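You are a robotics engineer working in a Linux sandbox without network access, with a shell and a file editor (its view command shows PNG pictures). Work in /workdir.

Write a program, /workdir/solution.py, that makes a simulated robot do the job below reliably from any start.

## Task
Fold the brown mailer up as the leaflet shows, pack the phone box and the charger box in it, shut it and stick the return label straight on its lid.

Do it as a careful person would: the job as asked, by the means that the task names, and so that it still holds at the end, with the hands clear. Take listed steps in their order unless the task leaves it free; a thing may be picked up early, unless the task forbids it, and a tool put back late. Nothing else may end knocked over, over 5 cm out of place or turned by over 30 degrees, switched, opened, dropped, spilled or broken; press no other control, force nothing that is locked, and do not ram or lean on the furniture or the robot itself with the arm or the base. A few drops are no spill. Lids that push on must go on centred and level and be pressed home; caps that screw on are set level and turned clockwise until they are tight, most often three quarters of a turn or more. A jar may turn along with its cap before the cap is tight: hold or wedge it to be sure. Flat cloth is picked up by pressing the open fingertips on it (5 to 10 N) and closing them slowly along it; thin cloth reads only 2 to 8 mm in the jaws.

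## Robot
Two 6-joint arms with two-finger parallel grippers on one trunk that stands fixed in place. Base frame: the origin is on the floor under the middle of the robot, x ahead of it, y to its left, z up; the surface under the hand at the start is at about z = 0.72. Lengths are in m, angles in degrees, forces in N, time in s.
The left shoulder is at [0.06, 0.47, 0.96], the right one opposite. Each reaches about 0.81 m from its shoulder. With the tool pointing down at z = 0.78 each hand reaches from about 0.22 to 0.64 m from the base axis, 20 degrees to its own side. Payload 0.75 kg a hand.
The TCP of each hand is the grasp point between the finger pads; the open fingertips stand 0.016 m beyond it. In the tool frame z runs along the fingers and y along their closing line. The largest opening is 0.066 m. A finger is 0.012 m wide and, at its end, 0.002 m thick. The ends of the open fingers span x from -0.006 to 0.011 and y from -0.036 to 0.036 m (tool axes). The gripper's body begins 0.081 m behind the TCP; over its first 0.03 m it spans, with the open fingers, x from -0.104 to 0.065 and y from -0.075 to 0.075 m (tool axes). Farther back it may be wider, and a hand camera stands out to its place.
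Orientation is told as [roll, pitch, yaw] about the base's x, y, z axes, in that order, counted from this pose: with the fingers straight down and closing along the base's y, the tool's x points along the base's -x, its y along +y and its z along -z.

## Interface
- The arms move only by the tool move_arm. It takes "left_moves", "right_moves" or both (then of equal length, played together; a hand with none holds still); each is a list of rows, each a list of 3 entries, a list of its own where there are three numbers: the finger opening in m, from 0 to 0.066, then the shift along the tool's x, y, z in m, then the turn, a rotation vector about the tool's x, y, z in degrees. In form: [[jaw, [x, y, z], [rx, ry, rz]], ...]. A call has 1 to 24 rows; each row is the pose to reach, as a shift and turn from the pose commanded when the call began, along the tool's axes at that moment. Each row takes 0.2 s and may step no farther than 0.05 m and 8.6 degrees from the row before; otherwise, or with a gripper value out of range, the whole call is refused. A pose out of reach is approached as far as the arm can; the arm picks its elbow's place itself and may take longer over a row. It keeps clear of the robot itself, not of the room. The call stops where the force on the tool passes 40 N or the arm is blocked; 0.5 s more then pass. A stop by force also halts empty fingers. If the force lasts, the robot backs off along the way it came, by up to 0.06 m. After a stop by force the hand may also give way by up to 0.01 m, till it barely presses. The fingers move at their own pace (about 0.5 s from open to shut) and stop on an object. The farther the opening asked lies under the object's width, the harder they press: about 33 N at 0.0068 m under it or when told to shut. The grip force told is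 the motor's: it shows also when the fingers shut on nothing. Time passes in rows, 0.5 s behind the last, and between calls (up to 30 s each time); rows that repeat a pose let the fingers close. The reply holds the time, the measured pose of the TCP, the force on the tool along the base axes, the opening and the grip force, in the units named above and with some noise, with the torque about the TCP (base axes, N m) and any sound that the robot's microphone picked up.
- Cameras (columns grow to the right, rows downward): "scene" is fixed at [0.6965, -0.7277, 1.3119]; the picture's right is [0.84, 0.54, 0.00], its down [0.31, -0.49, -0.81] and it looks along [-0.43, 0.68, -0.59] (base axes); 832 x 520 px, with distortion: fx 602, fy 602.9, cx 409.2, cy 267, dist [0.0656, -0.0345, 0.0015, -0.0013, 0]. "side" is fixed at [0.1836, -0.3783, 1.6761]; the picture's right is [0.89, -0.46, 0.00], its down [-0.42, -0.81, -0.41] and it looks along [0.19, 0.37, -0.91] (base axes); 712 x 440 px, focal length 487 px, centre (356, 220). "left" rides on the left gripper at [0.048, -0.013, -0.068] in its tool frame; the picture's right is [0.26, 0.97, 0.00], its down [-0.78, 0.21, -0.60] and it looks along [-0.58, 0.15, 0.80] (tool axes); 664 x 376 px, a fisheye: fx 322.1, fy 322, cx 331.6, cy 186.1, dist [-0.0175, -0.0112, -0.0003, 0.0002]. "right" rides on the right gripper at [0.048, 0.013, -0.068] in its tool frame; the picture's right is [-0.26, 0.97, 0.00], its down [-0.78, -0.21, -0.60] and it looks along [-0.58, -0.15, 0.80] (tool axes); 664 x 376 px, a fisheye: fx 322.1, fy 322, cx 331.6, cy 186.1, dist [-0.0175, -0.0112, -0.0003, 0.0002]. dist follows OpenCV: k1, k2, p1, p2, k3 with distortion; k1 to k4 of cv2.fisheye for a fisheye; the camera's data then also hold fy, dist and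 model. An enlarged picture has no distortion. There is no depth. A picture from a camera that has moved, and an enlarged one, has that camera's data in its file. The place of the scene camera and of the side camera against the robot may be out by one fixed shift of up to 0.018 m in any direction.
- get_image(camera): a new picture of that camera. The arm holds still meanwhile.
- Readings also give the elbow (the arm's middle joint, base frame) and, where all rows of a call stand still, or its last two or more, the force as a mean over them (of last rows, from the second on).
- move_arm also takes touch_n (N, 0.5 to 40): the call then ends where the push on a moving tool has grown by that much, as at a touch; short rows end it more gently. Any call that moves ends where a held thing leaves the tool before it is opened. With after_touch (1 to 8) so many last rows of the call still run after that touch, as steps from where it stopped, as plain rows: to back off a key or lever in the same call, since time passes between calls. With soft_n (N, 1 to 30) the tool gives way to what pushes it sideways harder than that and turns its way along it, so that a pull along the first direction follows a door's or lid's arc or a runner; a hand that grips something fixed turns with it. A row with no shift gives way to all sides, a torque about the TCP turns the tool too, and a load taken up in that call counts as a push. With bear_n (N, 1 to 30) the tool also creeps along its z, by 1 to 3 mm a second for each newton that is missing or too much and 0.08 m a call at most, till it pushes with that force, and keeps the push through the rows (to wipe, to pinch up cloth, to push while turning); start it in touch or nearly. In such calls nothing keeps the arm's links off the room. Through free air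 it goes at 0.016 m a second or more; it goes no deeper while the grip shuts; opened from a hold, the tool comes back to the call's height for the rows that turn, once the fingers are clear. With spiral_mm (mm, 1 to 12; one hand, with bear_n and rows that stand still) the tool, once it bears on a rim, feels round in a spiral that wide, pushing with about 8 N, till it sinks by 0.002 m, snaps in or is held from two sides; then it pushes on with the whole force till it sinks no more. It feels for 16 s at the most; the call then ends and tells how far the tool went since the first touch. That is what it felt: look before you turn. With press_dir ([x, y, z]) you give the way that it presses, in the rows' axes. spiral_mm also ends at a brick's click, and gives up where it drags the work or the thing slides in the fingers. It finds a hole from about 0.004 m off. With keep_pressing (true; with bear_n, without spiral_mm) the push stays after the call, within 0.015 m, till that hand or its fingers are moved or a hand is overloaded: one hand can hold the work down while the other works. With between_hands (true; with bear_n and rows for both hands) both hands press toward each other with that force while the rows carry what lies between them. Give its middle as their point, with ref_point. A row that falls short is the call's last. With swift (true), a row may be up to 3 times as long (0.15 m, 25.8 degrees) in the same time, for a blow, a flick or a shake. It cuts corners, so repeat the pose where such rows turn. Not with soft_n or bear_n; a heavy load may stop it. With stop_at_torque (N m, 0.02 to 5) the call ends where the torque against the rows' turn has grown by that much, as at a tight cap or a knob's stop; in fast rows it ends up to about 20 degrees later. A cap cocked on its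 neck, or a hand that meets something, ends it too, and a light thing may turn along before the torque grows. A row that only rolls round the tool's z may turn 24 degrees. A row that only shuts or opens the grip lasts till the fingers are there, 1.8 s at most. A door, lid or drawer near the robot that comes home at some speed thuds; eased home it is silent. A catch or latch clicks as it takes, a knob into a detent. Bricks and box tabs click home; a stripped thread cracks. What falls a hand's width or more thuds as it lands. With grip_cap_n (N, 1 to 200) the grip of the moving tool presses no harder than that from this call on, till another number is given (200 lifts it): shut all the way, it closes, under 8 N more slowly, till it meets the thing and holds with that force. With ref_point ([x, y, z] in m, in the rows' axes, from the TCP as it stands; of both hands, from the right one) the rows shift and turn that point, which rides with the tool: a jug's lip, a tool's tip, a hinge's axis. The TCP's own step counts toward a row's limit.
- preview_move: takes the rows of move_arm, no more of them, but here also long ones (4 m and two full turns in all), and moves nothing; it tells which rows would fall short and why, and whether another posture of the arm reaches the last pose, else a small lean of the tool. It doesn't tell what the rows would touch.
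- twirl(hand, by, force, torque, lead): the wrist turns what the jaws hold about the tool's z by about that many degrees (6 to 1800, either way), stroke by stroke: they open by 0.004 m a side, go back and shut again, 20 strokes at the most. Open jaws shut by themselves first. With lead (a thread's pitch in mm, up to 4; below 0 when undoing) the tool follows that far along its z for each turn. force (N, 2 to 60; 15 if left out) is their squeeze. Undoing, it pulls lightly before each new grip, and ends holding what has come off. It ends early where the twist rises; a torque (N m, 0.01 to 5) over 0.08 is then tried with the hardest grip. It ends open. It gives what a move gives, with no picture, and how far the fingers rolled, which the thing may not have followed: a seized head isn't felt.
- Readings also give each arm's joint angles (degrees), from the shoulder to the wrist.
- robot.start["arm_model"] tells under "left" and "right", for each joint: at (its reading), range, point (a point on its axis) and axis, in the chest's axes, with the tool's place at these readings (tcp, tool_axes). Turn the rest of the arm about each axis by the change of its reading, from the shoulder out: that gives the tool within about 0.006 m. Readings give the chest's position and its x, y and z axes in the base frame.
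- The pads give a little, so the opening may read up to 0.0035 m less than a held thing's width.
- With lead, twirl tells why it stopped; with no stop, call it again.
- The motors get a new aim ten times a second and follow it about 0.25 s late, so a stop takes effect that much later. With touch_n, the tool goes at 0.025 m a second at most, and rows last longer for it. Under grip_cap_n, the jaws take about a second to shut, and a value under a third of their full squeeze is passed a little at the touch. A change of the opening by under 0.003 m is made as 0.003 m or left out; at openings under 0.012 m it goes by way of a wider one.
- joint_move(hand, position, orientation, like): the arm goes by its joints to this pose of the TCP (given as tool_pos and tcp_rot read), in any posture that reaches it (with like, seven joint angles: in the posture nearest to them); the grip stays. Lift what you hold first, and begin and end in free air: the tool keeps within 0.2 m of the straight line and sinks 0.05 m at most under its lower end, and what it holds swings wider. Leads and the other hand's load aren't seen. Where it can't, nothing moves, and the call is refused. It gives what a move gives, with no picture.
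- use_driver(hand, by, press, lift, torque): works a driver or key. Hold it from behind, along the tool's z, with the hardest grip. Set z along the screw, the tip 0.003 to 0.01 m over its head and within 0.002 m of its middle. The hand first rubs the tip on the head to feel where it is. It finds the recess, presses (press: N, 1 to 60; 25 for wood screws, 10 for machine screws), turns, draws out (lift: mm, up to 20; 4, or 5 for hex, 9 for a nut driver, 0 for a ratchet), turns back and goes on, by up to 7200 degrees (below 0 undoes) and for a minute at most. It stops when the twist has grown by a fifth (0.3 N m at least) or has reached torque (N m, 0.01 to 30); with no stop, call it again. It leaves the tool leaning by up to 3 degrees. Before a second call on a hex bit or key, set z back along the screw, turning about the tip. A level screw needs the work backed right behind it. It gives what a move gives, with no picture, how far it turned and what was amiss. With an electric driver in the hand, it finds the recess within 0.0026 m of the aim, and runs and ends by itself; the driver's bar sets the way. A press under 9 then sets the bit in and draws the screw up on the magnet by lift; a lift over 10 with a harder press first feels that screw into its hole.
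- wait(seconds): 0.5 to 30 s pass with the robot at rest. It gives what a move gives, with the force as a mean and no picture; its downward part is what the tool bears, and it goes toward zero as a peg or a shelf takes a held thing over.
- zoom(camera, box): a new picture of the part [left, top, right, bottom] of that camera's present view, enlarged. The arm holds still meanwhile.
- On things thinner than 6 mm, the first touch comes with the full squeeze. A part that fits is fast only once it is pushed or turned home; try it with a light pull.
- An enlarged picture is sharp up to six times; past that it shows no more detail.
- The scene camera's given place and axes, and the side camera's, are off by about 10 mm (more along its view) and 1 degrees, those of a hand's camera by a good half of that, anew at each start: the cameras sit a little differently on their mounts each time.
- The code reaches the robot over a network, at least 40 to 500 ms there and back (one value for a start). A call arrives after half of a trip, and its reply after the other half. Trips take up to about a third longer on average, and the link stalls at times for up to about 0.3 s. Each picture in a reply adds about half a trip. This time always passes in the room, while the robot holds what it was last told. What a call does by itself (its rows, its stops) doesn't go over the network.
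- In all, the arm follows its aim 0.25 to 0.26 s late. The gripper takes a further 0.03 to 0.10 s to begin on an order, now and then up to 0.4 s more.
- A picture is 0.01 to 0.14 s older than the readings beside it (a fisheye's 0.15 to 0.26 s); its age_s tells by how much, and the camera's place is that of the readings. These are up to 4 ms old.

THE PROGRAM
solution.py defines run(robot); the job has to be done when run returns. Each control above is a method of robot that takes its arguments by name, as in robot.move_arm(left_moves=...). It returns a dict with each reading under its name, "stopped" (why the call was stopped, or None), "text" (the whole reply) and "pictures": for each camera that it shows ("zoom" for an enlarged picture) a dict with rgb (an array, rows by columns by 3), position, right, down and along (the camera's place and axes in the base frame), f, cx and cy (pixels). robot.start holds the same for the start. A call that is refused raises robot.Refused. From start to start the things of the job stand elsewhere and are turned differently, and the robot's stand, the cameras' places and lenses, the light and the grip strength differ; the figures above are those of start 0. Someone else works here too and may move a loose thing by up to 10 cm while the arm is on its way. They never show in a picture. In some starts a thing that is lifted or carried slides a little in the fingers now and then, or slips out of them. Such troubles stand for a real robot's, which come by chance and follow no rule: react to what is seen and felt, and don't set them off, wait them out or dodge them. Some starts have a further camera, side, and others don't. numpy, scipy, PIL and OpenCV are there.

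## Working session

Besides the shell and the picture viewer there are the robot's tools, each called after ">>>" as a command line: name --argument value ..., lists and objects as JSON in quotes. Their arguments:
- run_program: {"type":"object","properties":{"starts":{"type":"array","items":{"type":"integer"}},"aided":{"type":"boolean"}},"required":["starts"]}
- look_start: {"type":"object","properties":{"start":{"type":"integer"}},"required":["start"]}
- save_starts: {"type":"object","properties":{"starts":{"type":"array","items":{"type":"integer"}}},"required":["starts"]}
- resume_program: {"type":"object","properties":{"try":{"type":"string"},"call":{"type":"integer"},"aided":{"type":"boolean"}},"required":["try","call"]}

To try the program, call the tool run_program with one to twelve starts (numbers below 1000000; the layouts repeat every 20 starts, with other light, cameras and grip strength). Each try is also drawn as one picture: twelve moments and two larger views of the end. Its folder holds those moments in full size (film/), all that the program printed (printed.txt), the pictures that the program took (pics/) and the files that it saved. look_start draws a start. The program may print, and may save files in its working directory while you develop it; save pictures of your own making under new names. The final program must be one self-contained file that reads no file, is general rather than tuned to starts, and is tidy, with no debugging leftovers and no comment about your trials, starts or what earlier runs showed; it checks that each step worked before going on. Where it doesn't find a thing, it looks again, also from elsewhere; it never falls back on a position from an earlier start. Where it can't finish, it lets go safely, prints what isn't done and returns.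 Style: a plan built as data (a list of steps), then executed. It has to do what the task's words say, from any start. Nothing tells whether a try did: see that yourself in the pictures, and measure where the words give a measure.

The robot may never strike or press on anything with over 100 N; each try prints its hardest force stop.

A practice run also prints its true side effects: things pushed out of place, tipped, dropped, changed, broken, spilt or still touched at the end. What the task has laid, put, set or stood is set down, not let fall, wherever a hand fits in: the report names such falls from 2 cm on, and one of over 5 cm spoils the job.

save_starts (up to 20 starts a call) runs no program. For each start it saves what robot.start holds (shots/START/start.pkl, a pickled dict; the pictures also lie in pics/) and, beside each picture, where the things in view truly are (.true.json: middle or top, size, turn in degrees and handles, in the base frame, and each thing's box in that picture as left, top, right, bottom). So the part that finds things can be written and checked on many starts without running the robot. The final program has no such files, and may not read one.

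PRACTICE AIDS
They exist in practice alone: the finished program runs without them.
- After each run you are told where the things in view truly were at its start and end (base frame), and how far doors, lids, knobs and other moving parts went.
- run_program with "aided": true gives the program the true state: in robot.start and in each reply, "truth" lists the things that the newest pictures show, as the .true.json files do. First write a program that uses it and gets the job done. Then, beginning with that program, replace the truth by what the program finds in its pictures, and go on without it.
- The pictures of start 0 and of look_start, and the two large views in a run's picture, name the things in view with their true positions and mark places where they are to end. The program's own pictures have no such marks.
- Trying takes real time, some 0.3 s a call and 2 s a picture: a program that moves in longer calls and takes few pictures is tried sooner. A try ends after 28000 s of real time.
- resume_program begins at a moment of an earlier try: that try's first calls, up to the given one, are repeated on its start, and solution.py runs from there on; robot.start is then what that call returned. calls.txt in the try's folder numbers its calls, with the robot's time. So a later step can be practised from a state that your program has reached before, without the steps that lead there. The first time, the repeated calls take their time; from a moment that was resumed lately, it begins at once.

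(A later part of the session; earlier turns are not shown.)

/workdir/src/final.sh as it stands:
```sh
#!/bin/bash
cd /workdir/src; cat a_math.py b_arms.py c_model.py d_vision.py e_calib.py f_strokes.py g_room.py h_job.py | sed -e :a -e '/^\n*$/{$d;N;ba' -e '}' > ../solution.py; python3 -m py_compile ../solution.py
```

```bash
cd /workdir/src; cat c_model.py e_calib.py; sed -n '1,/^def peel_stroke/p' f_strokes.py
```

```text
# ---------------------------------------------------------------- the mailer

CARD = 2.8
Panel = namedtuple('Panel', 'parent hinge axis outline')


def cut_blank():
    """The panels of the flat blank, each after its parent."""
    def whole(half):
        return half + [(u, -v) for u, v in half[::-1]]

    notch = [(-104.2, 1), (-105.5, 5.5), (-109.2, 9.3), (-114.7, 11.2)]
    tuck = [(225.1, 82.5), (255.5, 82.5), (264.2, 80.9), (271.3, 76), (276.1, 69.1), (277.9, 61)]
    ear = [(59.6, 94.9), (112.9, 94.9), (111, 121.9), (97.1, 146.5), (63.7, 146.5), (59.6, 142.7)]
    wing = [(117.8, 87.2), (218.6, 87.2), (200.7, 136.7), (164.2, 136.7), (153, 130.4),
            (138.5, 120.4), (128.1, 110.5), (122, 102.3), (118.6, 94.6)]
    outer = [(56.5, 98.2), (57.8, 104), (57.8, 157.3)]
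    top = [(53.6, 157.3), (53.4, 164.1)]
    inner = [(53.4, 164.1), (50.5, 220.2), (41, 220.2), (38.2, 222.9), (20.7, 222.9), (18.2, 220.2)]
    outer, top, inner = (p + [(-u, v) for u, v in p[::-1]] for p in (outer, top, inner))
    panels = {'base': (None, (0, 0), (0, 0), whole([(-56.5, 98.2), (56.5, 98.2)])),
              'front': ('base', (-56.5, 0), (0, 1), whole(notch + [(-114.7, 94.9), (-56.5, 94.9)])),
              'back': ('base', (56.5, 0), (0, -1), whole([(56.5, 94.9), (115.3, 94.9)])),
              'lid': ('back', (115.3, 0), (0, -1), whole([(115.3, 87.2), (225.1, 87.2)])),
              'tuck': ('lid', (225.1, 0), (0, -1), whole(tuck))}
    for tag, side in (('L', 1), ('R', -1)):
        for name, parent, hinge, outline in (
                ('front_ear', 'front', 94.9, [(-u, v) for u, v in ear]),
                ('back_ear', 'back', 94.9, ear), ('wing', 'lid', 87.2, wing),
                ('outer', 'base', 98.2, outer), ('top', 'outer' + tag, 157.3, top),
                ('inner', 'top' + tag, 164.1, inner)):
            panels[name + tag] = (parent, (0, side * hinge), (side, 0), np.multiply(outline, (1, side)))
    return {name: Panel(parent, np.r_[hinge, 0.], np.r_[axis, 0.], np.array(outline, float))
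            for name, (parent, hinge, axis, outline) in panels.items()}


PANELS = cut_blank()
SLOTS = [np.array([(17.6, 89.2), (41.4, 89.2), (41.4, 93.7), (17.6, 93.7)]) * (a, b)
         for a in (1, -1) for b in (1, -1)]


def fold(angles):
    """For each panel, the pose that takes the flat blank's mid-plane to the mailer's frame."""
    frames = {'base': pose([0, 0, CARD / 2])}
    for name, panel in PANELS.items():
        if panel.parent:
            R = rot(panel.axis * rad(angles.get(name, 0.)))
            frames[name] = frames[panel.parent] @ pose(panel.hinge - R @ panel.hinge, R)
    return frames


def along(outline, step, phase=0.5):
    """Points along a closed outline, and the outward normal at each."""
    points, normals = [], []
    turning = np.sign(cv2.contourArea(np.float32(outline), oriented=True))
    for a, b in zip(outline, np.roll(outline, -1, 0)):
        count = max(1, round(norm(b - a) / step))
        points += [a + (b - a) * (i + phase) / count for i in range(count)]
        normals += [turning * unit(b - a)[::-1] * (1, -1)] * count
    return tuple(np.c_[p, np.zeros(len(p))] for p in (points, normals))


# ---------------------------------------------------------------- calibration on the flat blank

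EXPECTED_ERROR = np.r_[[0.006] * 3, [0.012] * 6, 0.02, 0.02, 0.04, [0.002] * 3, [0.0015] * 3, [0.002] * 3]
# Fingertips, the azimuth that the hand points toward, its tilt and its roll.
SURVEY = (((0.34, 0.25, 0.89), -90, 0, 0), ((0.29, 0.05, 0.90), 0, 0, 0), ((0.33, 0.10, 0.85), -20, -12, -40),
          ((0.40, 0.13, 0.85), -70, 15, -70), ((0.33, 0.17, 0.85), -90, 0, 0), ((0.33, 0.08, 0.82), -90, 25, 25),
          ((0.32, 0.06, 0.83), -50, 30, 150), ((0.30, 0.06, 0.82), -30, 25, 20))


def survey_poses(side, y):
    """The poses from which a hand views a blank that lies at y."""
    for (x, out, z), azimuth, tilt, roll in SURVEY:
        R = rz(rad(azimuth * side)) @ ry(-rad(tilt)) @ DOWN @ rz(rad(roll * side))
        yield at_tip([x, out * side + y * (0.5 if y * side < 0 else 1), z], R)


def calibrate(arms, sightings, box):
    """Fit both arms' errors and the blank's pose to (view, camera pose on the blank) pairs.

    Returns the blank's pose and the miss (m) that is left for each view.
    """
    def unpack(x):
        return pose(box[:3, 3] + x[:3], rz(x[3]) @ box[:3, :3]), {1: x[4:25], -1: x[25:]}

    def misses(x):
        at, calibration = unpack(x)
        errors = [inv(at @ seen) @ view.pose(calibration[view.arm.side]) for view, seen in sightings]
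        return np.array([np.r_[apply(E, UP / 10) - UP / 10, 0.15 * rotvec(E[:3, :3])] for E in errors])

    scale = np.r_[[0.003] * 4, EXPECTED_ERROR, EXPECTED_ERROR]
    x = least_squares(lambda x: np.r_[misses(x).ravel() / 0.0004, x[2] / 0.003, x[4:] / scale[4:]],
                      np.zeros(len(scale)), loss='soft_l1', f_scale=2.5, x_scale=scale, max_nfev=15).x
    at, calibration = unpack(x)
    for side, arm in arms.items():
        arm.calibration = calibration[side]
    return at, np.abs(misses(x)).max(1)


# ---------------------------------------------------------------- strokes

class Way:
    """A waypoint of the left hand in the mailer's frame; the right hand takes its mirror image.

    The tip of one finger (1 or -1; 0 for the middle between them) lies at p when the fingers
    are jaw apart. grip is the opening asked for, and push the force that the tip is to exert.
    """

    def __init__(self, p, R, jaw=0, finger=0, grip=None, push=(0, 0, 0)):
        self.p, self.R, self.jaw, self.finger = np.array(p, float), R, jaw, finger
        self.grip, self.push = jaw if grip is None else grip, push

    def but(self, shift=(0, 0, 0), back=0, jaw=None, **changes):
        """The same waypoint without its push, shifted, drawn back along the fingers or otherwise changed."""
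        way = Way(self.p + shift - back * self.R[:, 2], self.R, self.jaw, self.finger, self.grip)
        if jaw is not None:
            way.jaw = way.grip = jaw
        vars(way).update(changes)
        return way

    def offset(self, side):
        return TIP + [0, side * self.finger * (self.jaw / 2 + 1) / 1e3, 0]

    def pose(self, side):
        M = np.diag([1., side, 1.])
        return at_tip(M @ self.p / 1e3, M @ self.R @ M, self.offset(side))


Move = namedtuple('Move', 'who verb ways options')
OWN, OTHER, BOTH = (1,), (-1,), (1, -1)
LOOKOUT = Way((0, 250, 170), lean(0, 0, 270), 66)
BYPASS = 245                                # a box in the hand passes the wings this far to the left
HOLD_FLAT = {'front': Way((35, 25, 2.8), lean(0, 25, 90), 50), 'back': Way((0, 207, 2.8), lean(0, 9, 90), 50)}
HOLD_BASE = Way((-12, 27, 3.2), lean(-4, 24, 200))
HOLD_WALL = Way((-15, 92, 61.5), lean(0, 36), push=(0, -3, 0))      # inward as well, lest the mailer tip


def move(verb, *ways, who=OWN, **options):
    """A stroke of one move. The verbs are those of the Driver; strokes are joined by adding them."""
    return [Move(who, verb, ways, options)]


def perch(way):
    """Where a hand turns to a waypoint's orientation, clear of everything."""
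    return Way((-15, 195, 145), way.R, way.grip)


def reach(*ways, who=OWN, flip=False):
    """Come in from the perch through some waypoints."""
    return (move('turn', perch(ways[0]), who=who, flip=flip)
            + move('go', *ways, who=who, step=25, hold=1) + move('settle', who=who))


def leave(*ways, who=OWN):
    """Go out through some waypoints to the perch."""
    return move('go', *ways, perch(ways[-1]), who=who, step=30) + move('relax', who=who)


def touch(way, force, who=OWN):
    """Lower a fingertip onto a surface, and count heights from there."""
    return (move('go', way.but(), who=who, step=4) + move('go', way.but(push=(0, 0, -force)), who=who, hold=1)
            + move('ground', who=who))


def press(way, force, who=OWN):
    """Come down on a surface and keep pressing on it."""
    return (reach(way.but((0, 10, 95)), way.but((0, 0, 7)), who=who) + touch(way, min(force, 7), who)
            + move('go', way.but(push=way.push - force * UP), who=who, hold=1) + move('arrive', who=who, within=8))


def skim(start, end, flip):
    """Feel for the table beside a raised flap, and slide a fingertip under the flap just clear of the table."""
    return (reach(start.but((0, 0, 64)), start.but((0, 0, 6)), flip=flip) + touch(start, 4)
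            + move('go', start.but((0, 0, 4)), hold=1) + move('settle') + move('go', end.but((0, 0, 4)), step=5))


def release(way, who=OWN):
    return move('go', way.but(), way.but((0, 0, 12)), who=who, step=10) + leave(way.but((0, 10, 95)), who=who)


def held(stroke, hold, force):
    """A stroke during which the other hand holds the mailer down."""
    return stroke[:1] + press(hold, force, OTHER) + stroke[1:] + release(hold, OTHER)


def mirrored(stroke):
    return [step._replace(who=tuple(-w for w in step.who)) for step in stroke]


def on_panel(name, point, **angles):
    """A point of the flat blank, and its panel's axes, with the mailer folded to these angles."""
    frame = fold(angles)[name]
    return apply(frame, point), frame[:3, :3]


def tow_by_pressing(u, v, *slopes):
    """Slide the flat blank under the fingertips of both hands."""
    enter, part = [], []
    for who, slope in zip((OWN, OTHER), slopes):
        way = Way((u, v, CARD), lean(15, slope, 270))
        enter += press(way, 11, who)
        part += release(way, who)
    return enter + move('tow', who=BOTH, drag=5, slip=0.12, step=5, turn=1.5) + part


def tow_by_wall(angle, slope):
    """Slide the mailer by its front wall."""
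    p, R = on_panel('front', (-100, 45, 0), front=angle)[0], ry(rad(max(angle, 91)))
    free = Way(p, R @ tool((-np.cos(rad(slope)), np.sin(rad(slope)), 0), UP), 30)
    grip = free.but(jaw=0)
    return (reach(free.but(back=70), free.but(back=22)) + move('go', free, step=8, hold=1) + move('go', grip, hold=4)
            + move('feel', least=0.5, most=6) + move('go', grip.but((0, 0, 2))) + move('tow', step=7, turn=2)
            + move('settle') + move('go', free, hold=3) + leave(free.but(back=70)))


def tow_by_corners(slope):
    """Slide the folded mailer with the fingers of each hand astride one of two opposite corners."""
    enter, part = [], []
    for who, end in ((OWN, 1), (OTHER, -1)):
        outward = np.array([end, 1, 0]) / np.sqrt(2)
        astride = Way((58 * end, 99.5, 45) - 9 * outward, lean(0, slope, 270 - 45 * end), 34)
        free = astride.but(22 * outward)
        enter += reach(free.but((0, 25, 70)), free, who=who) + move('go', astride, who=who, step=5, hold=1)
        part += move('go', free, who=who, step=8) + leave(free.but((0, 25, 70)), who=who)
    return enter + move('tow', who=BOTH, squeeze=6, step=5, turn=1.5) + part


def tow_options(angles):
    """The (stroke, side) options for towing the mailer as it is folded, the best one first."""
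    if angles['lid'] > 30:
        return [(tow_by_corners(slope), side) for slope in (25, 35) for side in (1, -1)]
    if angles['front'] > 60:
        return [(tow_by_wall(angles['front'], slope), side) for slope in (8, 24) for side in (1, -1)]
    return [(tow_by_pressing(*point, *slopes), 1) for point in ((85, 120), (30, 125), (170, 110))
            for slopes in ((8, 8), (0, 22), (22, 0), (22, 22))]


def pinch_stroke(u, edge, top=30, spin=0):
    """One fingertip bears on the card while the other takes a flap by its edge and raises it."""
    finger = 1 if spin else -1
    ways = [Way((u, edge - 62, CARD), lean(0, -a, spin), 61 - 5 * (a / 50) ** 2, finger, push=(0, 0, -9))
            for a in (-2.4, 0, 3, 7, 12, 18, 24, 30, 36) if a <= top]
    end = ways[-1].but(jaw=66)
    return (press(ways[0].but(jaw=66), 9) + move('pinch', *ways)
            + move('go', end.but((0, 0, 12)), step=5, grip_cap_n=200) + leave(end.but((0, 15, 90))))


# The wall's angle, its ear's bend, and how far the hand is turned toward the wall's top.
WALL_KEYS = {'front': ((45, 36, 26), (70, 20, 42), (90, 0, 47), (105, -7, 47), (120, -13, 47),
                       (135, -18, 47), (152, -26, 47), (164, -33, 47)),
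             'back': ((45, 26, 24), (70, 12, 30), (90, 0, 30), (105, -5, 30), (120, -12, 30),
                      (135, -19, 30), (152, -28, 30))}


def ear_grip(wall, angle, bend, turn):
    """The grip on a wall's ear."""
    sign = 1 if wall == 'back' else -1
    wrist = np.array([sign * np.sin(rad(turn)), np.cos(rad(turn)), 0])
    p, R = on_panel(wall + '_earL', np.array([sign * 86, 120, -2.4]) - 6 * wrist,
                    **{wall: angle, wall + '_earL': bend})
    return Way(p, R @ tool(wrist, -UP), 3, 1, grip=0, push=(0, 0, min(0, 90 - angle) / 15))


def take_flat_wall(wall, turn):
    """Slide a finger under a wall's raised ear, grip the ear and start the wall upward."""
    grip = ear_grip(wall, 0, 46, turn)
    out = unit(-grip.R[:, 2] * [1, 1, 0])
    under = [Way(grip.p * [1, 1, 0] + out * d + UP, grip.R, 66, 1) for d in (43, 5)]
    rising = ear_grip(wall, 20, 44 if wall == 'front' else 39, turn + (WALL_KEYS[wall][0][2] - turn) / 3)
    return (skim(*under, wall == 'back') + move('go', grip.but(grip=3), step=5) + move('go', grip, hold=3)
            + move('feel', least=0.5, most=6),
            move('go', rising, *[ear_grip(wall, *key) for key in WALL_KEYS[wall][:2]], step=8, turn=5))


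def take_standing_wall(wall, angle, bend):
    """Grip the ear of a wall that is part of the way up."""
    grip = ear_grip(wall, angle, bend, WALL_KEYS[wall][1][2])
    open_ = grip.but(jaw=36, finger=0)
    return (reach(open_.but(back=50), open_, flip=wall == 'back') + move('go', grip, hold=4)
            + move('feel', least=0.5, most=6), [])


def wall_stroke(wall, take, rise):
    """Take a wall by its ear, bend it well past upright and let the crease set."""
    over = [ear_grip(wall, *key) for key in WALL_KEYS[wall][2:]]
    free = over[0].but(jaw=30, finger=0)
    return held(take + rise + move('go', *over, step=8, turn=5, hold=2) + move('dwell', seconds=30)
                + move('go', *over[-2::-1], step=8, turn=6) + move('go', free, hold=2) + leave(free.but(back=50)),
                HOLD_FLAT[wall], 12)


# The sweeping fingertip (u, v, z), the opening and any extra slant, on the way in and on the way out.
EAR_KEYS = {'back': (((60, 131, 26, 8, 0.07), (41, 127, 29, 22), (28, 116, 33, 38), (22, 100, 37, 47),
                      (23, 86, 33, 47), (30, 74, 26, 35), (40, 66, 22, 24), (47, 65, 21, 16)),
                     ((43, 65, 21, 16), (37, 66, 22, 21), (27, 74, 24, 29), (21, 84, 26, 32), (21, 94, 28, 46))),
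            'front': (((62, 131, 22, 8, 0.07), (41, 127, 26, 22), (28, 116, 31, 38), (22, 100, 36, 48),
                       (23, 86, 33, 48), (30, 74, 26, 33), (41, 67, 22, 18), (48, 65, 22, 11)),
                      ((41, 65, 22, 11), (34, 67, 22, 18), (26, 74, 24, 26), (21, 84, 26, 31), (21, 94, 28, 46)))}


def ear_way(wall, u, v, z, jaw, slant=0.):
    """The fingers astride a wall's corner, with the inner one's tip u from the mailer's middle."""
    sign, wrist = (1, (slant - 0.24, 0.8, 0.55)) if wall == 'back' else (-1, (slant, 0.7, 0.7))
    return Way((sign * u, v, z), tool(wrist, np.array([1., 0, 0])), jaw, -sign)


def ear_stroke(wall, angle, bend):
    """One finger sweeps an ear round and squeezes it to its wall; the other backs the wall."""
    sign = 1 if wall == 'back' else -1
    corner = on_panel(wall + '_earL', (sign * 100, 146.5, 0), **{wall: angle, wall + '_earL': min(bend, 0)})[0]
    first = ear_way(wall, max(abs(corner[0]), 58) + 23, 134, 28, 4, 0.16)
    inward, outward = ([ear_way(wall, *key) for key in keys] for keys in EAR_KEYS[wall])
    return (reach(first.but(back=50), first, flip=True) + move('go', *inward, step=10, hold=2)
            + move('go', *outward, step=12) + leave(outward[-1].but(back=70)))


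def upright_stroke(wall):
    """The outer finger pushes a wall that leans outward upright."""
    slant = 0.2 if wall == 'back' else 0
    wide, narrow = (ear_way(wall, 22, 86, 36, jaw, slant) for jaw in (62, 31))
    return (reach(wide.but(back=70), wide.but(back=25), flip=True) + move('go', wide, step=8, hold=1)
            + move('go', narrow, hold=10) + move('go', wide, hold=2) + leave(wide.but(back=70)))


def lift_stroke():
    """Slide a finger under a flat side and raise it."""
    R = lean(8, 45, 180)
    under = [Way((-28, v, 1), R, 50, -1) for v in (232, 207)]
    lift = [Way((-28, 98 + r * np.cos(rad(a)), r * np.sin(rad(a))), R, 50, -1)
            for a, r in ((15, 105), (35, 103), (55, 102), (75, 100), (95, 97), (108, 93))]
    return (skim(*under, True) + move('go', *lift, step=15, hold=1) + move('go', *lift[-2:2:-1], step=20)
            + leave(lift[3].but(back=50)))


# The rolling fingertip (v, z), the hand's lean, the opening, and the force outward and downward.
ROLL_KEYS = {'over': ((196, 76, 38, 16, 0, 0), (168, 74, 38, 16, 0, 0), (142, 82, 38, 16, 0, 0),
                      (118, 85, 38, 24, 0, 0), (100, 85, 38, 36, -1, 0), (88, 81, 36, 44, -3, 2),
                      (81, 72, 33, 42, -3, 5), (81, 63, 30, 33, -2, 8), (82, 57, 27, 27, -1, 10)),
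             'ease': ((80, 61, 26, 30, 0, 2), (71, 59, 22, 38, 0, 1), (68, 53, 20, 42, 0, 3)),
             'again': ((138, 95, 42, 66, 0, 0), (88, 88, 45, 66, 0, 0), (66, 85, 45, 66, 0, 0), (53, 77, 40, 62, 0, 0),
                       (57, 61, 30, 50, 0, 2), (62, 50, 20, 42, 0, 3)),
             'down': ((67, 45, 15, 38, 0, 4), (67, 34, 10, 32, 0, 5), (71, 23, 3, 30, 1, 2), (80, 21, -2, 26, 3, -4))}


def roll_stroke(creased=False):
    """Push a raised side upright, roll its inner wall over, and squeeze and draw it into the slots.

    If the inner wall hangs inward already, it is the outer finger that pushes the side upright.
    """
    def squeeze(slope, z, force, grip=0):
        return Way((-28, 90, z), lean(9, slope, 180), 8.4, 1, grip=grip, push=(0, 0, -force))

    def draw(grip):
        return (move('go', squeeze(-2, 18, grip - 1), hold=8, grip_cap_n=grip)
                + move('go', squeeze(-2, 18, 2), squeeze(-2, 18, 0, 14), hold=2))

    over, ease, again, down = ([Way((-28, v, z), lean(9, slope, 180), jaw, 1, push=(0, out, -force))
                                for v, z, slope, jaw, out, force in keys] for keys in ROLL_KEYS.values())
    first, *ways = again if creased else over
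    stroke = reach(first.but((0, 10, 45)), first, flip=True) + move('go', *ways, step=7, turn=4, hold=2)
    if not creased:
        stroke += move('dwell', seconds=10) + move('go', *ease, step=5, hold=1)
    rocking = sum((move('go', squeeze(*key), turn=3, hold=2)
                   for key in ((-2, 24, -2, 24), (-2, 25, -3), (7, 25, -3), (1, 24, -2))), [])
    stroke += (move('go', *down, step=6, hold=1) + move('go', squeeze(1, 23, -4), step=4, hold=3)
               + 3 * move('if', test=lambda drive, arm: arm.width > 0.0096, then=rocking) + draw(13))
    for grip in (19, 25, 25):
        anew = move('go', squeeze(-2, 29, 0, 14), hold=1) + move('go', squeeze(-2, 29, 0), hold=5, grip_cap_n=grip)
        stroke += move('if', test=lambda drive, arm: not drive.clicks, then=anew + draw(grip))
    free = Way((-28, 78, 19), lean(9, 0, 180), 36, 1)
    return (stroke + move('go', free, step=4, hold=2, grip_cap_n=200)
            + leave(free.but((0, 0, 75)), free.but((0, 40, 100), R=over[0].R)))


def seat_stroke(force=25):
    """Press on a rolled wall so that its tabs click home."""
    way = Way((-24, 89.5, 62), lean(-6, 3, 270))
    return press(way, force) + move('dwell', seconds=1) + release(way)


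def pick_ways(R):
    """In a frame under a box's middle: where the hand's camera sees the box, and where the hand grips it."""
    return Way(18 * UP - R @ (-47, 0, 99), R, 66), Way((0, 0, 4 + 33 * abs(R[2, 1])), R, 66)


def holding(width):
    return move('feel', least=width - 6, most=width + 4)


def pick_stroke(R, width):
    """Grip a box that lies on the table, and lift it."""
    above, way = pick_ways(R)
    return (move('go', above, way.but((0, 0, 30)), step=20, hold=1) + move('settle') + move('go', way, step=8, hold=1)
            + move('arrive', within=11) + move('settle') + move('go', way.but(grip=0), hold=4) + holding(width)
            + move('go', way.but((0, 0, 30), grip=0), above.but(grip=0), step=15, hold=1) + holding(width))


def slide_stroke(slope, shift):
    """Press on a box and slide it by a shift, in a frame under its middle."""
    start = Way((0, 0, 18), lean(slope))
    end, above = start.but(shift), (50 * np.sin(rad(slope)), 0, 120)
    return (move('turn', start.but(above), flip=False) + move('go', start.but((0, 0, 12)), step=15, hold=1)
            + move('settle') + move('go', start, start.but(push=(0, 0, -5)), step=4, hold=1)
            + move('go', end.but(push=(0, 0, -5)), step=6, hold=1)
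            + move('go', end, end.but((0, 0, 12)), end.but(above), step=12) + move('relax'))


def return_stroke(R, beside):
    """Set the box in the hand back where it was taken from."""
    above, way = pick_ways(R)
    return (move('turn', beside.but(grip=0), flip=False) + move('go', above.but(grip=0), way.but((0, 0, 30), grip=0))
            + move('go', way.but((0, 0, 2), grip=0), step=6, hold=1) + move('go', way, hold=3)
            + move('go', way.but((0, 0, 30)), above, beside))


def put_stroke(way):
    """Set the box in the hand down inside the mailer."""
    beside, above = (way.but(p=np.array(p, float)) for p in ((-30, BYPASS, 110), (-20, 0, 110)))
    opening = way.jaw + 6
    free = way.but(jaw=opening)
    return (move('turn', beside, flip=False) + holding(way.jaw) + move('go', above, way.but(back=65), step=15, hold=1)
            + move('arrive', within=14) + move('settle') + holding(way.jaw)
            + move('go', way.but(back=22), step=8, hold=1) + move('arrive', within=14) + move('settle')
            + move('go', way, step=3, hold=1) + move('go', free, hold=3) + move('go', free.but(back=60), step=10)
            + move('go', above.but(jaw=opening), beside.but(jaw=opening), step=30) + move('relax'))


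# For each box: where it is put, gripped across its width or, turned by a quarter, across its length.
PUTS = {'phone': [Way((8, 0, 10), lean(-12, 0, 270), 58, grip=0)],
        'charger': [Way((0, 0, 27), lean(-11, 0, 270), 40, grip=0), Way((1, 0, 28), lean(-12, 0, 270), 56, grip=0)]}


def wing_grip(lid, wing, jaw=3, grip=0):
    """The grip on a wing of the lid."""
    p, R = on_panel('wingL', (195.3, 115.2, 0), back=88, lid=lid, wingL=wing)
    return Way(p, R @ tool((np.cos(rad(8)), np.sin(rad(8)), 0), -UP), jaw, grip=grip)


def on_lid(lid, R, r=92, v=20):
    """The fingertips on the outside of the lid, r from its hinge."""
    return Way(on_panel('lid', (115.3 + r, v, -2.5), back=91, lid=lid)[0], R)


def wing_stroke(lid=0, left=0, right=0):
    """Fold both wings in, and lower the lid until the side walls hold them."""
    off, downward = wing_grip(48, 93, 16, 16), [on_lid(a, lean(8, 28, 270)) for a in (48, 58, 68, 78, 88)]

    def take(who, wing):
        open_ = wing_grip(lid, wing, 50, 50)
        return (move('turn', open_.but((0, 25, 0), back=90), who=who, flip=False)
                + move('go', open_.but(back=30), open_, who=who, step=15, hold=1) + move('settle', who=who)
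                + move('go', wing_grip(lid, wing), who=who, hold=5) + move('feel', who=who, least=0.5, most=6))

    def let_go(who):
        return (move('go', off, who=who, hold=2) + move('go', off.but(back=25), who=who, step=10)
                + move('go', off.but((0, 25, 50), back=25), who=who, step=20) + move('relax', who=who))

    inward = [wing_grip(0, a) for a in range(16, 97, 16) if a > min(left, right, 90)]
    return (take(OWN, left) + take(OTHER, right) + move('go', *inward, who=BOTH, step=8, turn=6, hold=1)
            + move('go', *[wing_grip(a, 96) for a in range(8, 49, 8)], who=BOTH, step=8, turn=4, hold=2)
            + let_go(OWN) + move('go', downward[0].but((5, 90, 60)), downward[0].but((15, 0, 15)), step=20, hold=1)
            + move('go', downward[0], step=6, hold=1) + let_go(OTHER)
            + move('go', off.but((0, 110, 60), back=25), who=OTHER) + press(HOLD_WALL, 15, OTHER)
            + move('go', *downward[1:], downward[-1].but(push=(0, 0, -4)), step=6, hold=2) + move('dwell', seconds=5)
            + move('go', downward[3], downward[1], step=8) + leave(downward[1].but((0, 10, 60)))
            + release(HOLD_WALL, OTHER))


def tuck_grip(lid, tuck, jaw=3, grip=0):
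    """The grip on the end of the tuck flap."""
    p, R = on_panel('tuck', (253.1, 72, 0), back=91, lid=lid, tuck=tuck)
    return Way(p, R @ tool((0, 1, 0), UP), jaw, grip=grip)


def flap_stroke(lid, tuck, there, back, flip):
    """Take the tuck flap from the side, and lead it there and back through (lid, tuck) angles."""
    lid = max(lid - 8, min(lid, 52))        # a lid that lies low may yet spring up
    open_, free = tuck_grip(lid, tuck, 66, 66), tuck_grip(*back[-1], 14, 14)
    return (reach(open_.but((0, 0, 25), back=70), open_.but(back=30), open_, flip=flip)
            + move('go', tuck_grip(lid, tuck), hold=5) + move('feel', least=0.5, most=6)
            + move('go', *[tuck_grip(*key) for key in there], step=6, turn=5, hold=1) + move('dwell', seconds=8)
            + move('go', *[tuck_grip(*key) for key in back], step=6, turn=5) + move('go', free, hold=3)
            + move('go', free.but(back=25), step=8) + leave(free.but((0, 0, 25), back=70)))


def reopen_stroke(lid, tuck):
    """Raise the lid again, so that the wings can be taken."""
    keys = [(angle, tuck) for angle in range(50, -11, -10) if angle < lid - 8]
    return flap_stroke(lid, tuck, keys, [(angle, tuck) for angle in (5, 20)], flip=False)


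def crease_stroke(lid, tuck):
    """Bend the tuck flap past square."""
    keys = [key for key in ((54, 22), (44, 45), (37, 68), (34, 90), (34, 110)) if key[1] > tuck + 10]
    return flap_stroke(lid, tuck, keys, [(40, 80), (44, 62)], flip=True)


def corner_grip(lid, tuck, jaw, s, inward, down, v=-42):
    """One fingertip on the tuck flap, s from its crease, and the other on the lid."""
    p = on_panel('tuck', (225.1 + s, v, -2.5), back=91, lid=lid, tuck=tuck)[0]
    hinge = on_lid(lid, DOWN, 0, v).p
    d = unit(on_lid(lid, DOWN, 50, v).p - hinge)
    foot = (p - hinge) @ d
    q = hinge + d * (foot - np.sqrt(jaw ** 2 - norm(p - hinge) ** 2 + foot ** 2))
    return Way(p, lean(-deg(np.arctan2(q[2] - p[2], q[0] - p[0])), 24, 270), jaw, -1, push=(inward, 0, -down))


def tuck_stroke():
    """Squeeze the tuck flap under the lid and steer its edge in behind the front wall."""
    ways = [corner_grip(*key) for key in (
        (46, 58, 66, 40, 0, 0), (50, 76, 66, 42, 0.5, 0), (52, 92, 62, 42, 1, 0), (53, 108, 56, 40, 1.5, 0),
        (53, 122, 50, 38, 2, 0), (59, 119, 48, 33, 1.5, 1), (65, 114, 48, 28, 1, 2), (70, 108, 50, 24, 1, 4),
        (76, 101, 52, 19, 0, 5))]
    free = ways[-1].but((-8, 0, 3), jaw=66)
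    return (reach(ways[0].but((0, 60, 50)), ways[0].but((0, 0, 15)))
            + move('go', *ways[:5], step=5, turn=4, hold=2) + move('settle')
            + move('go', *ways[5:], step=4, turn=3, hold=2) + move('relax')
            + move('go', free, step=5, hold=1) + leave(free.but((0, 0, 55)), free.but((0, 80, 65))))


def shut_stroke(force=15):
    """Press the lid down."""
    ways = [on_lid(a, lean(0, 14, 270), v=0) for a in (66, 70, 80, 89)]
    return (reach(ways[0].but((0, 20, 55)), ways[0].but((0, 0, 15))) + move('go', *ways[1:], step=5, hold=1)
            + move('go', ways[-1].but(push=(0, 0, -force)), hold=3) + release(ways[-1]))


# How the label is held: the hand's turn from the label's axis, and where the fingertips lie on it.
Hold = namedtuple('Hold', 'turn u v')
LABEL_END = 31                              # u and v count from this far before the label's middle


def label_grip(p, slope, hold, jaw):
    """The label's near end, at p, between fingers that lie one above the other."""
    R = ry(rad(slope)) @ rx(rad(max(0, hold.turn - 60) / 3))
    wrist = -np.cos(rad(hold.turn)), np.sin(rad(hold.turn)), 0
    return Way(p + R @ (hold.u, hold.v, 0), R @ tool(wrist, -UP), jaw)


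def aside(way, distance):
    """A waypoint drawn back, on the level, from the label."""
    return way.but(-distance * unit(way.R[:, 2] * [1, 1, 0]))


def peel_stroke(hold, slope, flip):
```

```bash
cd /workdir; cp -r src dev/src_105; src/final.sh; wc solution.py; grep -nE "open\(|pickle|truth|import |print\(" solution.py; python3 -m pyflakes solution.py 2>&1 | head; md5sum solution.py
```

```text
  2230  14111 110318 solution.py
8:import re
9:from collections import namedtuple
10:from itertools import product
12:import cv2
13:import numpy as np
14:from scipy.optimize import least_squares
15:from scipy.spatial import cKDTree
2177:            print(f'The label lies {abs(skew):.0f} degrees askew.')
2190:                print(f'While trying to {step.title}: {trouble}')
2228:            print('Not done: ' + '; '.join(step.title for step in PLAN[k:]) + '.')
2230:    print('The mailer is folded, packed, shut and labelled.')
python3.13: No module named pyflakes
84497c6ef670a178d3438858191bcc79  solution.py
```

>>> run_program --starts '[200,201,202,203,204,205,206,207,208,209]'

```text
start 200: the program ran to its end; ended at 1592 s after 929 calls; force stops 0; side effects: none; picture: runs/106_start200/film.png
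truly, at the start (base frame, m): brown mailer middle [0.232, -0.017, 0.721], turned -86.0 degrees; phone box middle [0.59, 0.134, 0.729], turned -25.0 degrees; brown mailer inside top [0.236, -0.017, 0.723], turned -86.0 degrees; charger box middle [0.458, 0.198, 0.729], turned -1.0 degrees; return label middle [0.399, -0.394, 0.795], turned -94.0 degrees; label feeder middle [0.441, -0.398, 0.757], turned -94.0 degrees; brown mailer right lid wing middle [0.41, -0.114, 0.721], turned to 0.0 degrees (shut 90.0, open 0.0); brown mailer right back ear middle [0.324, -0.131, 0.721], turned to 0.0 degrees (shut 90.0, open 0.0); brown mailer right inner wall middle [0.244, -0.21, 0.721], turned to 0.0 degrees (shut 90.0, open 0.0); brown mailer right wall top middle [0.242, -0.178, 0.721], turned to 0.0 degrees (shut 90.0, open 0.0); brown mailer right outer wall middle [0.24, -0.145, 0.721], turned to -0.0 degrees (shut 90.0, open 0.0); brown mailer left back ear middle [0.309, 0.108, 0.721], turned to 0.0 degrees (shut 90.0, open 0.0); brown mailer lid middle [0.402, -0.006, 0.721], turned to -0.0 degrees (shut 90.0, open 0.0); brown mailer left lid wing middle [0.396, 0.103, 0.721], turned to 0.0 degrees (shut 90.0, open 0.0); brown mailer back wall middle [0.318, -0.011, 0.721], turned to -0.0 degrees (shut 90.0, open 0.0); brown mailer left outer wall middle [0.224, 0.111, 0.721], turned to -0.0 degrees (shut 90.0, open 0.0)
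truly, at the end (base frame, m): brown mailer middle [0.429, 0.029, 0.721], turned -98.0 degrees; phone box middle [0.435, 0.029, 0.732], turned -97.0 degrees; brown mailer inside top [0.433, 0.029, 0.723], turned -98.0 degrees; charger box middle [0.429, 0.032, 0.75], turned -97.0 degrees; return label middle [0.43, 0.005, 0.78], turned -98.0 degrees; brown mailer right wall top middle [0.416, -0.065, 0.78], turned to 93.2 degrees (shut 90.0, open 0.0); brown mailer left wall top middle [0.442, 0.124, 0.781], turned to 89.7 degrees (shut 90.0, open 0.0); brown mailer right outer wall middle [0.416, -0.068, 0.751], turned to 89.5 degrees (shut 90.0, open 0.0); brown mailer left outer wall middle [0.442, 0.127, 0.751], turned to 89.5 degrees (shut 90.0, open 0.0); brown mailer right lid wing middle [0.418, -0.057, 0.756], turned to 88.9 degrees (shut 90.0, open 0.0); brown mailer right front ear middle [0.384, -0.06, 0.75], turned to 89.5 degrees (shut 90.0, open 0.0); brown mailer right inner wall middle [0.417, -0.061, 0.751], turned to 86.1 degrees (shut 90.0, open 0.0); brown mailer right back ear middle [0.447, -0.069, 0.749], turned to 89.5 degrees (shut 90.0, open 0.0); brown mailer left lid wing middle [0.441, 0.116, 0.757], turned to 88.9 degrees (shut 90.0, open 0.0); brown mailer left inner wall middle [0.441, 0.12, 0.752], turned to 89.6 degrees (shut 90.0, open 0.0); brown mailer left back ear middle [0.473, 0.12, 0.749], turned to 89.5 degrees (shut 90.0, open 0.0)
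truly, parts that move: brown mailer right lid wing turns from 90 (shut) to 0 (open) degrees: 0 at the start, -1.5 to 95.2 on the way, 88.9 at the end; brown mailer right back ear turns from 90 (shut) to 0 (open) degrees: 0 at the start, -30.2 to 168 on the way, 89.5 at the end; brown mailer right inner wall turns from 90 (shut) to 0 (open) degrees: 0 at the start, -0.2 to 110.4 on the way, 86.1 at the end; brown mailer right wall top turns from 90 (shut) to 0 (open) degrees: 0 at the start, -0.4 to 97.4 on the way, 93.2 at the end; brown mailer right outer wall turns from 90 (shut) to 0 (open) degrees: -0 at the start, -0.2 to 90.4 on the way, 89.5 at the end; brown mailer left back ear turns from 90 (shut) to 0 (open) degrees: 0 at the start, -22.4 to 172 on the way, 89.5 at the end; brown mailer lid turns from 90 (shut) to 0 (open) degrees: -0 at the start, -4.8 to 91.5 on the way, 91.5 at the end; brown mailer left lid wing turns from 90 (shut) to 0 (open) degrees: 0 at the start, -1.3 to 97.4 on the way, 88.9 at the end
The mailer is folded, packed, shut and labelled.

start 201: the program ran to its end; ended at 1661 s after 978 calls; force stops 0; side effects: none; picture: runs/106_start201/film.png
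truly, at the start (base frame, m): brown mailer middle [0.282, -0.057, 0.721], turned -65.0 degrees; phone box middle [0.543, 0.196, 0.729], turned -96.0 degrees; brown mailer inside top [0.286, -0.056, 0.723], turned -65.0 degrees; charger box middle [0.353, 0.224, 0.729], turned -21.0 degrees; return label middle [0.373, -0.357, 0.795], turned -66.0 degrees; brown mailer left back ear middle [0.309, 0.087, 0.721], turned to 0.0 degrees (shut 90.0, open 0.0); brown mailer left lid wing middle [0.392, 0.113, 0.721], turned to 0.0 degrees (shut 90.0, open 0.0); brown mailer left outer wall middle [0.228, 0.059, 0.721], turned to -0.0 degrees (shut 90.0, open 0.0); brown mailer left wall top middle [0.215, 0.089, 0.721], turned to 0.0 degrees (shut 90.0, open 0.0); brown mailer back wall middle [0.36, -0.021, 0.721], turned to -0.0 degrees (shut 90.0, open 0.0); brown mailer lid middle [0.437, 0.014, 0.721], turned to -0.0 degrees (shut 90.0, open 0.0); brown mailer left inner wall middle [0.201, 0.118, 0.721], turned to 0.0 degrees (shut 90.0, open 0.0); label feeder middle [0.412, -0.34, 0.757], turned -66.0 degrees; brown mailer right wall top middle [0.349, -0.203, 0.721], turned to 0.0 degrees (shut 90.0, open 0.0); brown mailer right inner wall middle [0.363, -0.233, 0.721], turned to 0.0 degrees (shut 90.0, open 0.0); brown mailer right outer wall middle [0.335, -0.173, 0.721], turned to -0.0 degrees (shut 90.0, open 0.0)
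truly, at the end (base frame, m): brown mailer middle [0.402, 0.003, 0.721], turned -79.0 degrees; phone box middle [0.412, 0.004, 0.732], turned -80.0 degrees; brown mailer inside top [0.406, 0.004, 0.723], turned -79.0 degrees; charger box middle [0.404, 0.004, 0.75], turned -78.0 degrees; return label middle [0.408, -0.02, 0.78], turned -80.0 degrees; label feeder middle [0.412, -0.34, 0.757], turned -66.0 degrees; brown mailer left wall top middle [0.385, 0.097, 0.781], turned to 88.2 degrees (shut 90.0, open 0.0); brown mailer right wall top middle [0.42, -0.09, 0.78], turned to 93.3 degrees (shut 90.0, open 0.0); brown mailer left outer wall middle [0.384, 0.1, 0.751], turned to 89.5 degrees (shut 90.0, open 0.0); brown mailer right outer wall middle [0.42, -0.093, 0.751], turned to 89.5 degrees (shut 90.0, open 0.0); brown mailer left lid wing middle [0.387, 0.09, 0.757], turned to 88.9 degrees (shut 90.0, open 0.0); brown mailer left inner wall middle [0.385, 0.093, 0.752], turned to 91.1 degrees (shut 90.0, open 0.0); brown mailer left back ear middle [0.415, 0.103, 0.749], turned to 89.5 degrees (shut 90.0, open 0.0); brown mailer right lid wing middle [0.419, -0.082, 0.756], turned to 88.9 degrees (shut 90.0, open 0.0); brown mailer right inner wall middle [0.419, -0.086, 0.751], turned to 86.0 degrees (shut 90.0, open 0.0); brown mailer right front ear middle [0.388, -0.096, 0.75], turned to 89.5 degrees (shut 90.0, open 0.0)
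truly, parts that move: brown mailer left back ear turns from 90 (shut) to 0 (open) degrees: 0 at the start, -25.7 to 153.4 on the way, 89.5 at the end; brown mailer left lid wing turns from 90 (shut) to 0 (open) degrees: 0 at the start, 0 to 96.6 on the way, 88.9 at the end; brown mailer left outer wall turns from 90 (shut) to 0 (open) degrees: -0 at the start, -0.2 to 90.9 on the way, 89.5 at the end; brown mailer left wall top turns from 90 (shut) to 0 (open) degrees: 0 at the start, -0.5 to 89.2 on the way, 88.2 at the end; brown mailer back wall turns from 90 (shut) to 0 (open) degrees: -0 at the start, -0 to 92.2 on the way, 91.1 at the end; brown mailer lid turns from 90 (shut) to 0 (open) degrees: -0 at the start, -6.2 to 91.3 on the way, 91.3 at the end; brown mailer left inner wall turns from 90 (shut) to 0 (open) degrees: 0 at the start, 0 to 112.9 on the way, 91.1 at the end; brown mailer right wall top turns from 90 (shut) to 0 (open) degrees: 0 at the start, -0.7 to 98.1 on the way, 93.3 at the end
While trying to fold the wings in: something is in the right hand's way
The mailer is folded, packed, shut and labelled.

start 202: the program ran to its end; ended at 1794 s after 945 calls; force stops 0; side effects: none; picture: runs/106_start202/film.png
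truly, at the start (base frame, m): brown mailer middle [0.263, -0.011, 0.721], turned -106.0 degrees; phone box middle [0.521, 0.186, 0.729], turned -61.0 degrees; brown mailer inside top [0.267, -0.012, 0.723], turned -106.0 degrees; charger box middle [0.412, 0.263, 0.729], turned -58.0 degrees; return label middle [0.425, -0.266, 0.795], turned -121.0 degrees; brown mailer left inner wall middle [0.316, 0.174, 0.721], turned to 0.0 degrees (shut 90.0, open 0.0); brown mailer left wall top middle [0.307, 0.143, 0.721], turned to 0.0 degrees (shut 90.0, open 0.0); brown mailer left back ear middle [0.377, 0.081, 0.721], turned to 0.0 degrees (shut 90.0, open 0.0); brown mailer left outer wall middle [0.298, 0.112, 0.721], turned to -0.0 degrees (shut 90.0, open 0.0); brown mailer left lid wing middle [0.457, 0.046, 0.721], turned to 0.0 degrees (shut 90.0, open 0.0); brown mailer left front ear middle [0.214, 0.127, 0.721], turned to -0.0 degrees (shut 90.0, open 0.0); brown mailer right outer wall middle [0.227, -0.134, 0.721], turned to -0.0 degrees (shut 90.0, open 0.0); brown mailer right back ear middle [0.311, -0.15, 0.721], turned to 0.0 degrees (shut 90.0, open 0.0); brown mailer back wall middle [0.346, -0.035, 0.721], turned to -0.0 degrees (shut 90.0, open 0.0); brown mailer right wall top middle [0.218, -0.166, 0.721], turned to 0.0 degrees (shut 90.0, open 0.0); brown mailer right front ear middle [0.148, -0.103, 0.721], turned to -0.0 degrees (shut 90.0, open 0.0)
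truly, at the end (base frame, m): brown mailer middle [0.406, 0.006, 0.721], turned -85.0 degrees; phone box middle [0.419, 0.005, 0.732], turned -85.0 degrees; charger box middle [0.407, 0.009, 0.75], turned -84.0 degrees; return label middle [0.41, -0.016, 0.78], turned -85.0 degrees; label feeder middle [0.462, -0.288, 0.757], turned -121.0 degrees; brown mailer right wall top middle [0.415, -0.089, 0.78], turned to 93.3 degrees (shut 90.0, open 0.0); brown mailer left wall top middle [0.398, 0.1, 0.78], turned to 91.3 degrees (shut 90.0, open 0.0); brown mailer right outer wall middle [0.415, -0.093, 0.751], turned to 89.5 degrees (shut 90.0, open 0.0); brown mailer right lid wing middle [0.415, -0.081, 0.756], turned to 88.9 degrees (shut 90.0, open 0.0); brown mailer left outer wall middle [0.398, 0.104, 0.751], turned to 89.5 degrees (shut 90.0, open 0.0); brown mailer right inner wall middle [0.414, -0.085, 0.751], turned to 86.0 degrees (shut 90.0, open 0.0); brown mailer right back ear middle [0.446, -0.086, 0.749], turned to 89.5 degrees (shut 90.0, open 0.0); brown mailer left lid wing middle [0.4, 0.093, 0.757], turned to 88.9 degrees (shut 90.0, open 0.0); brown mailer left inner wall middle [0.398, 0.097, 0.751], turned to 88.0 degrees (shut 90.0, open 0.0); brown mailer left back ear middle [0.429, 0.103, 0.749], turned to 89.5 degrees (shut 90.0, open 0.0); brown mailer left front ear middle [0.366, 0.098, 0.75], turned to 89.5 degrees (shut 90.0, open 0.0)
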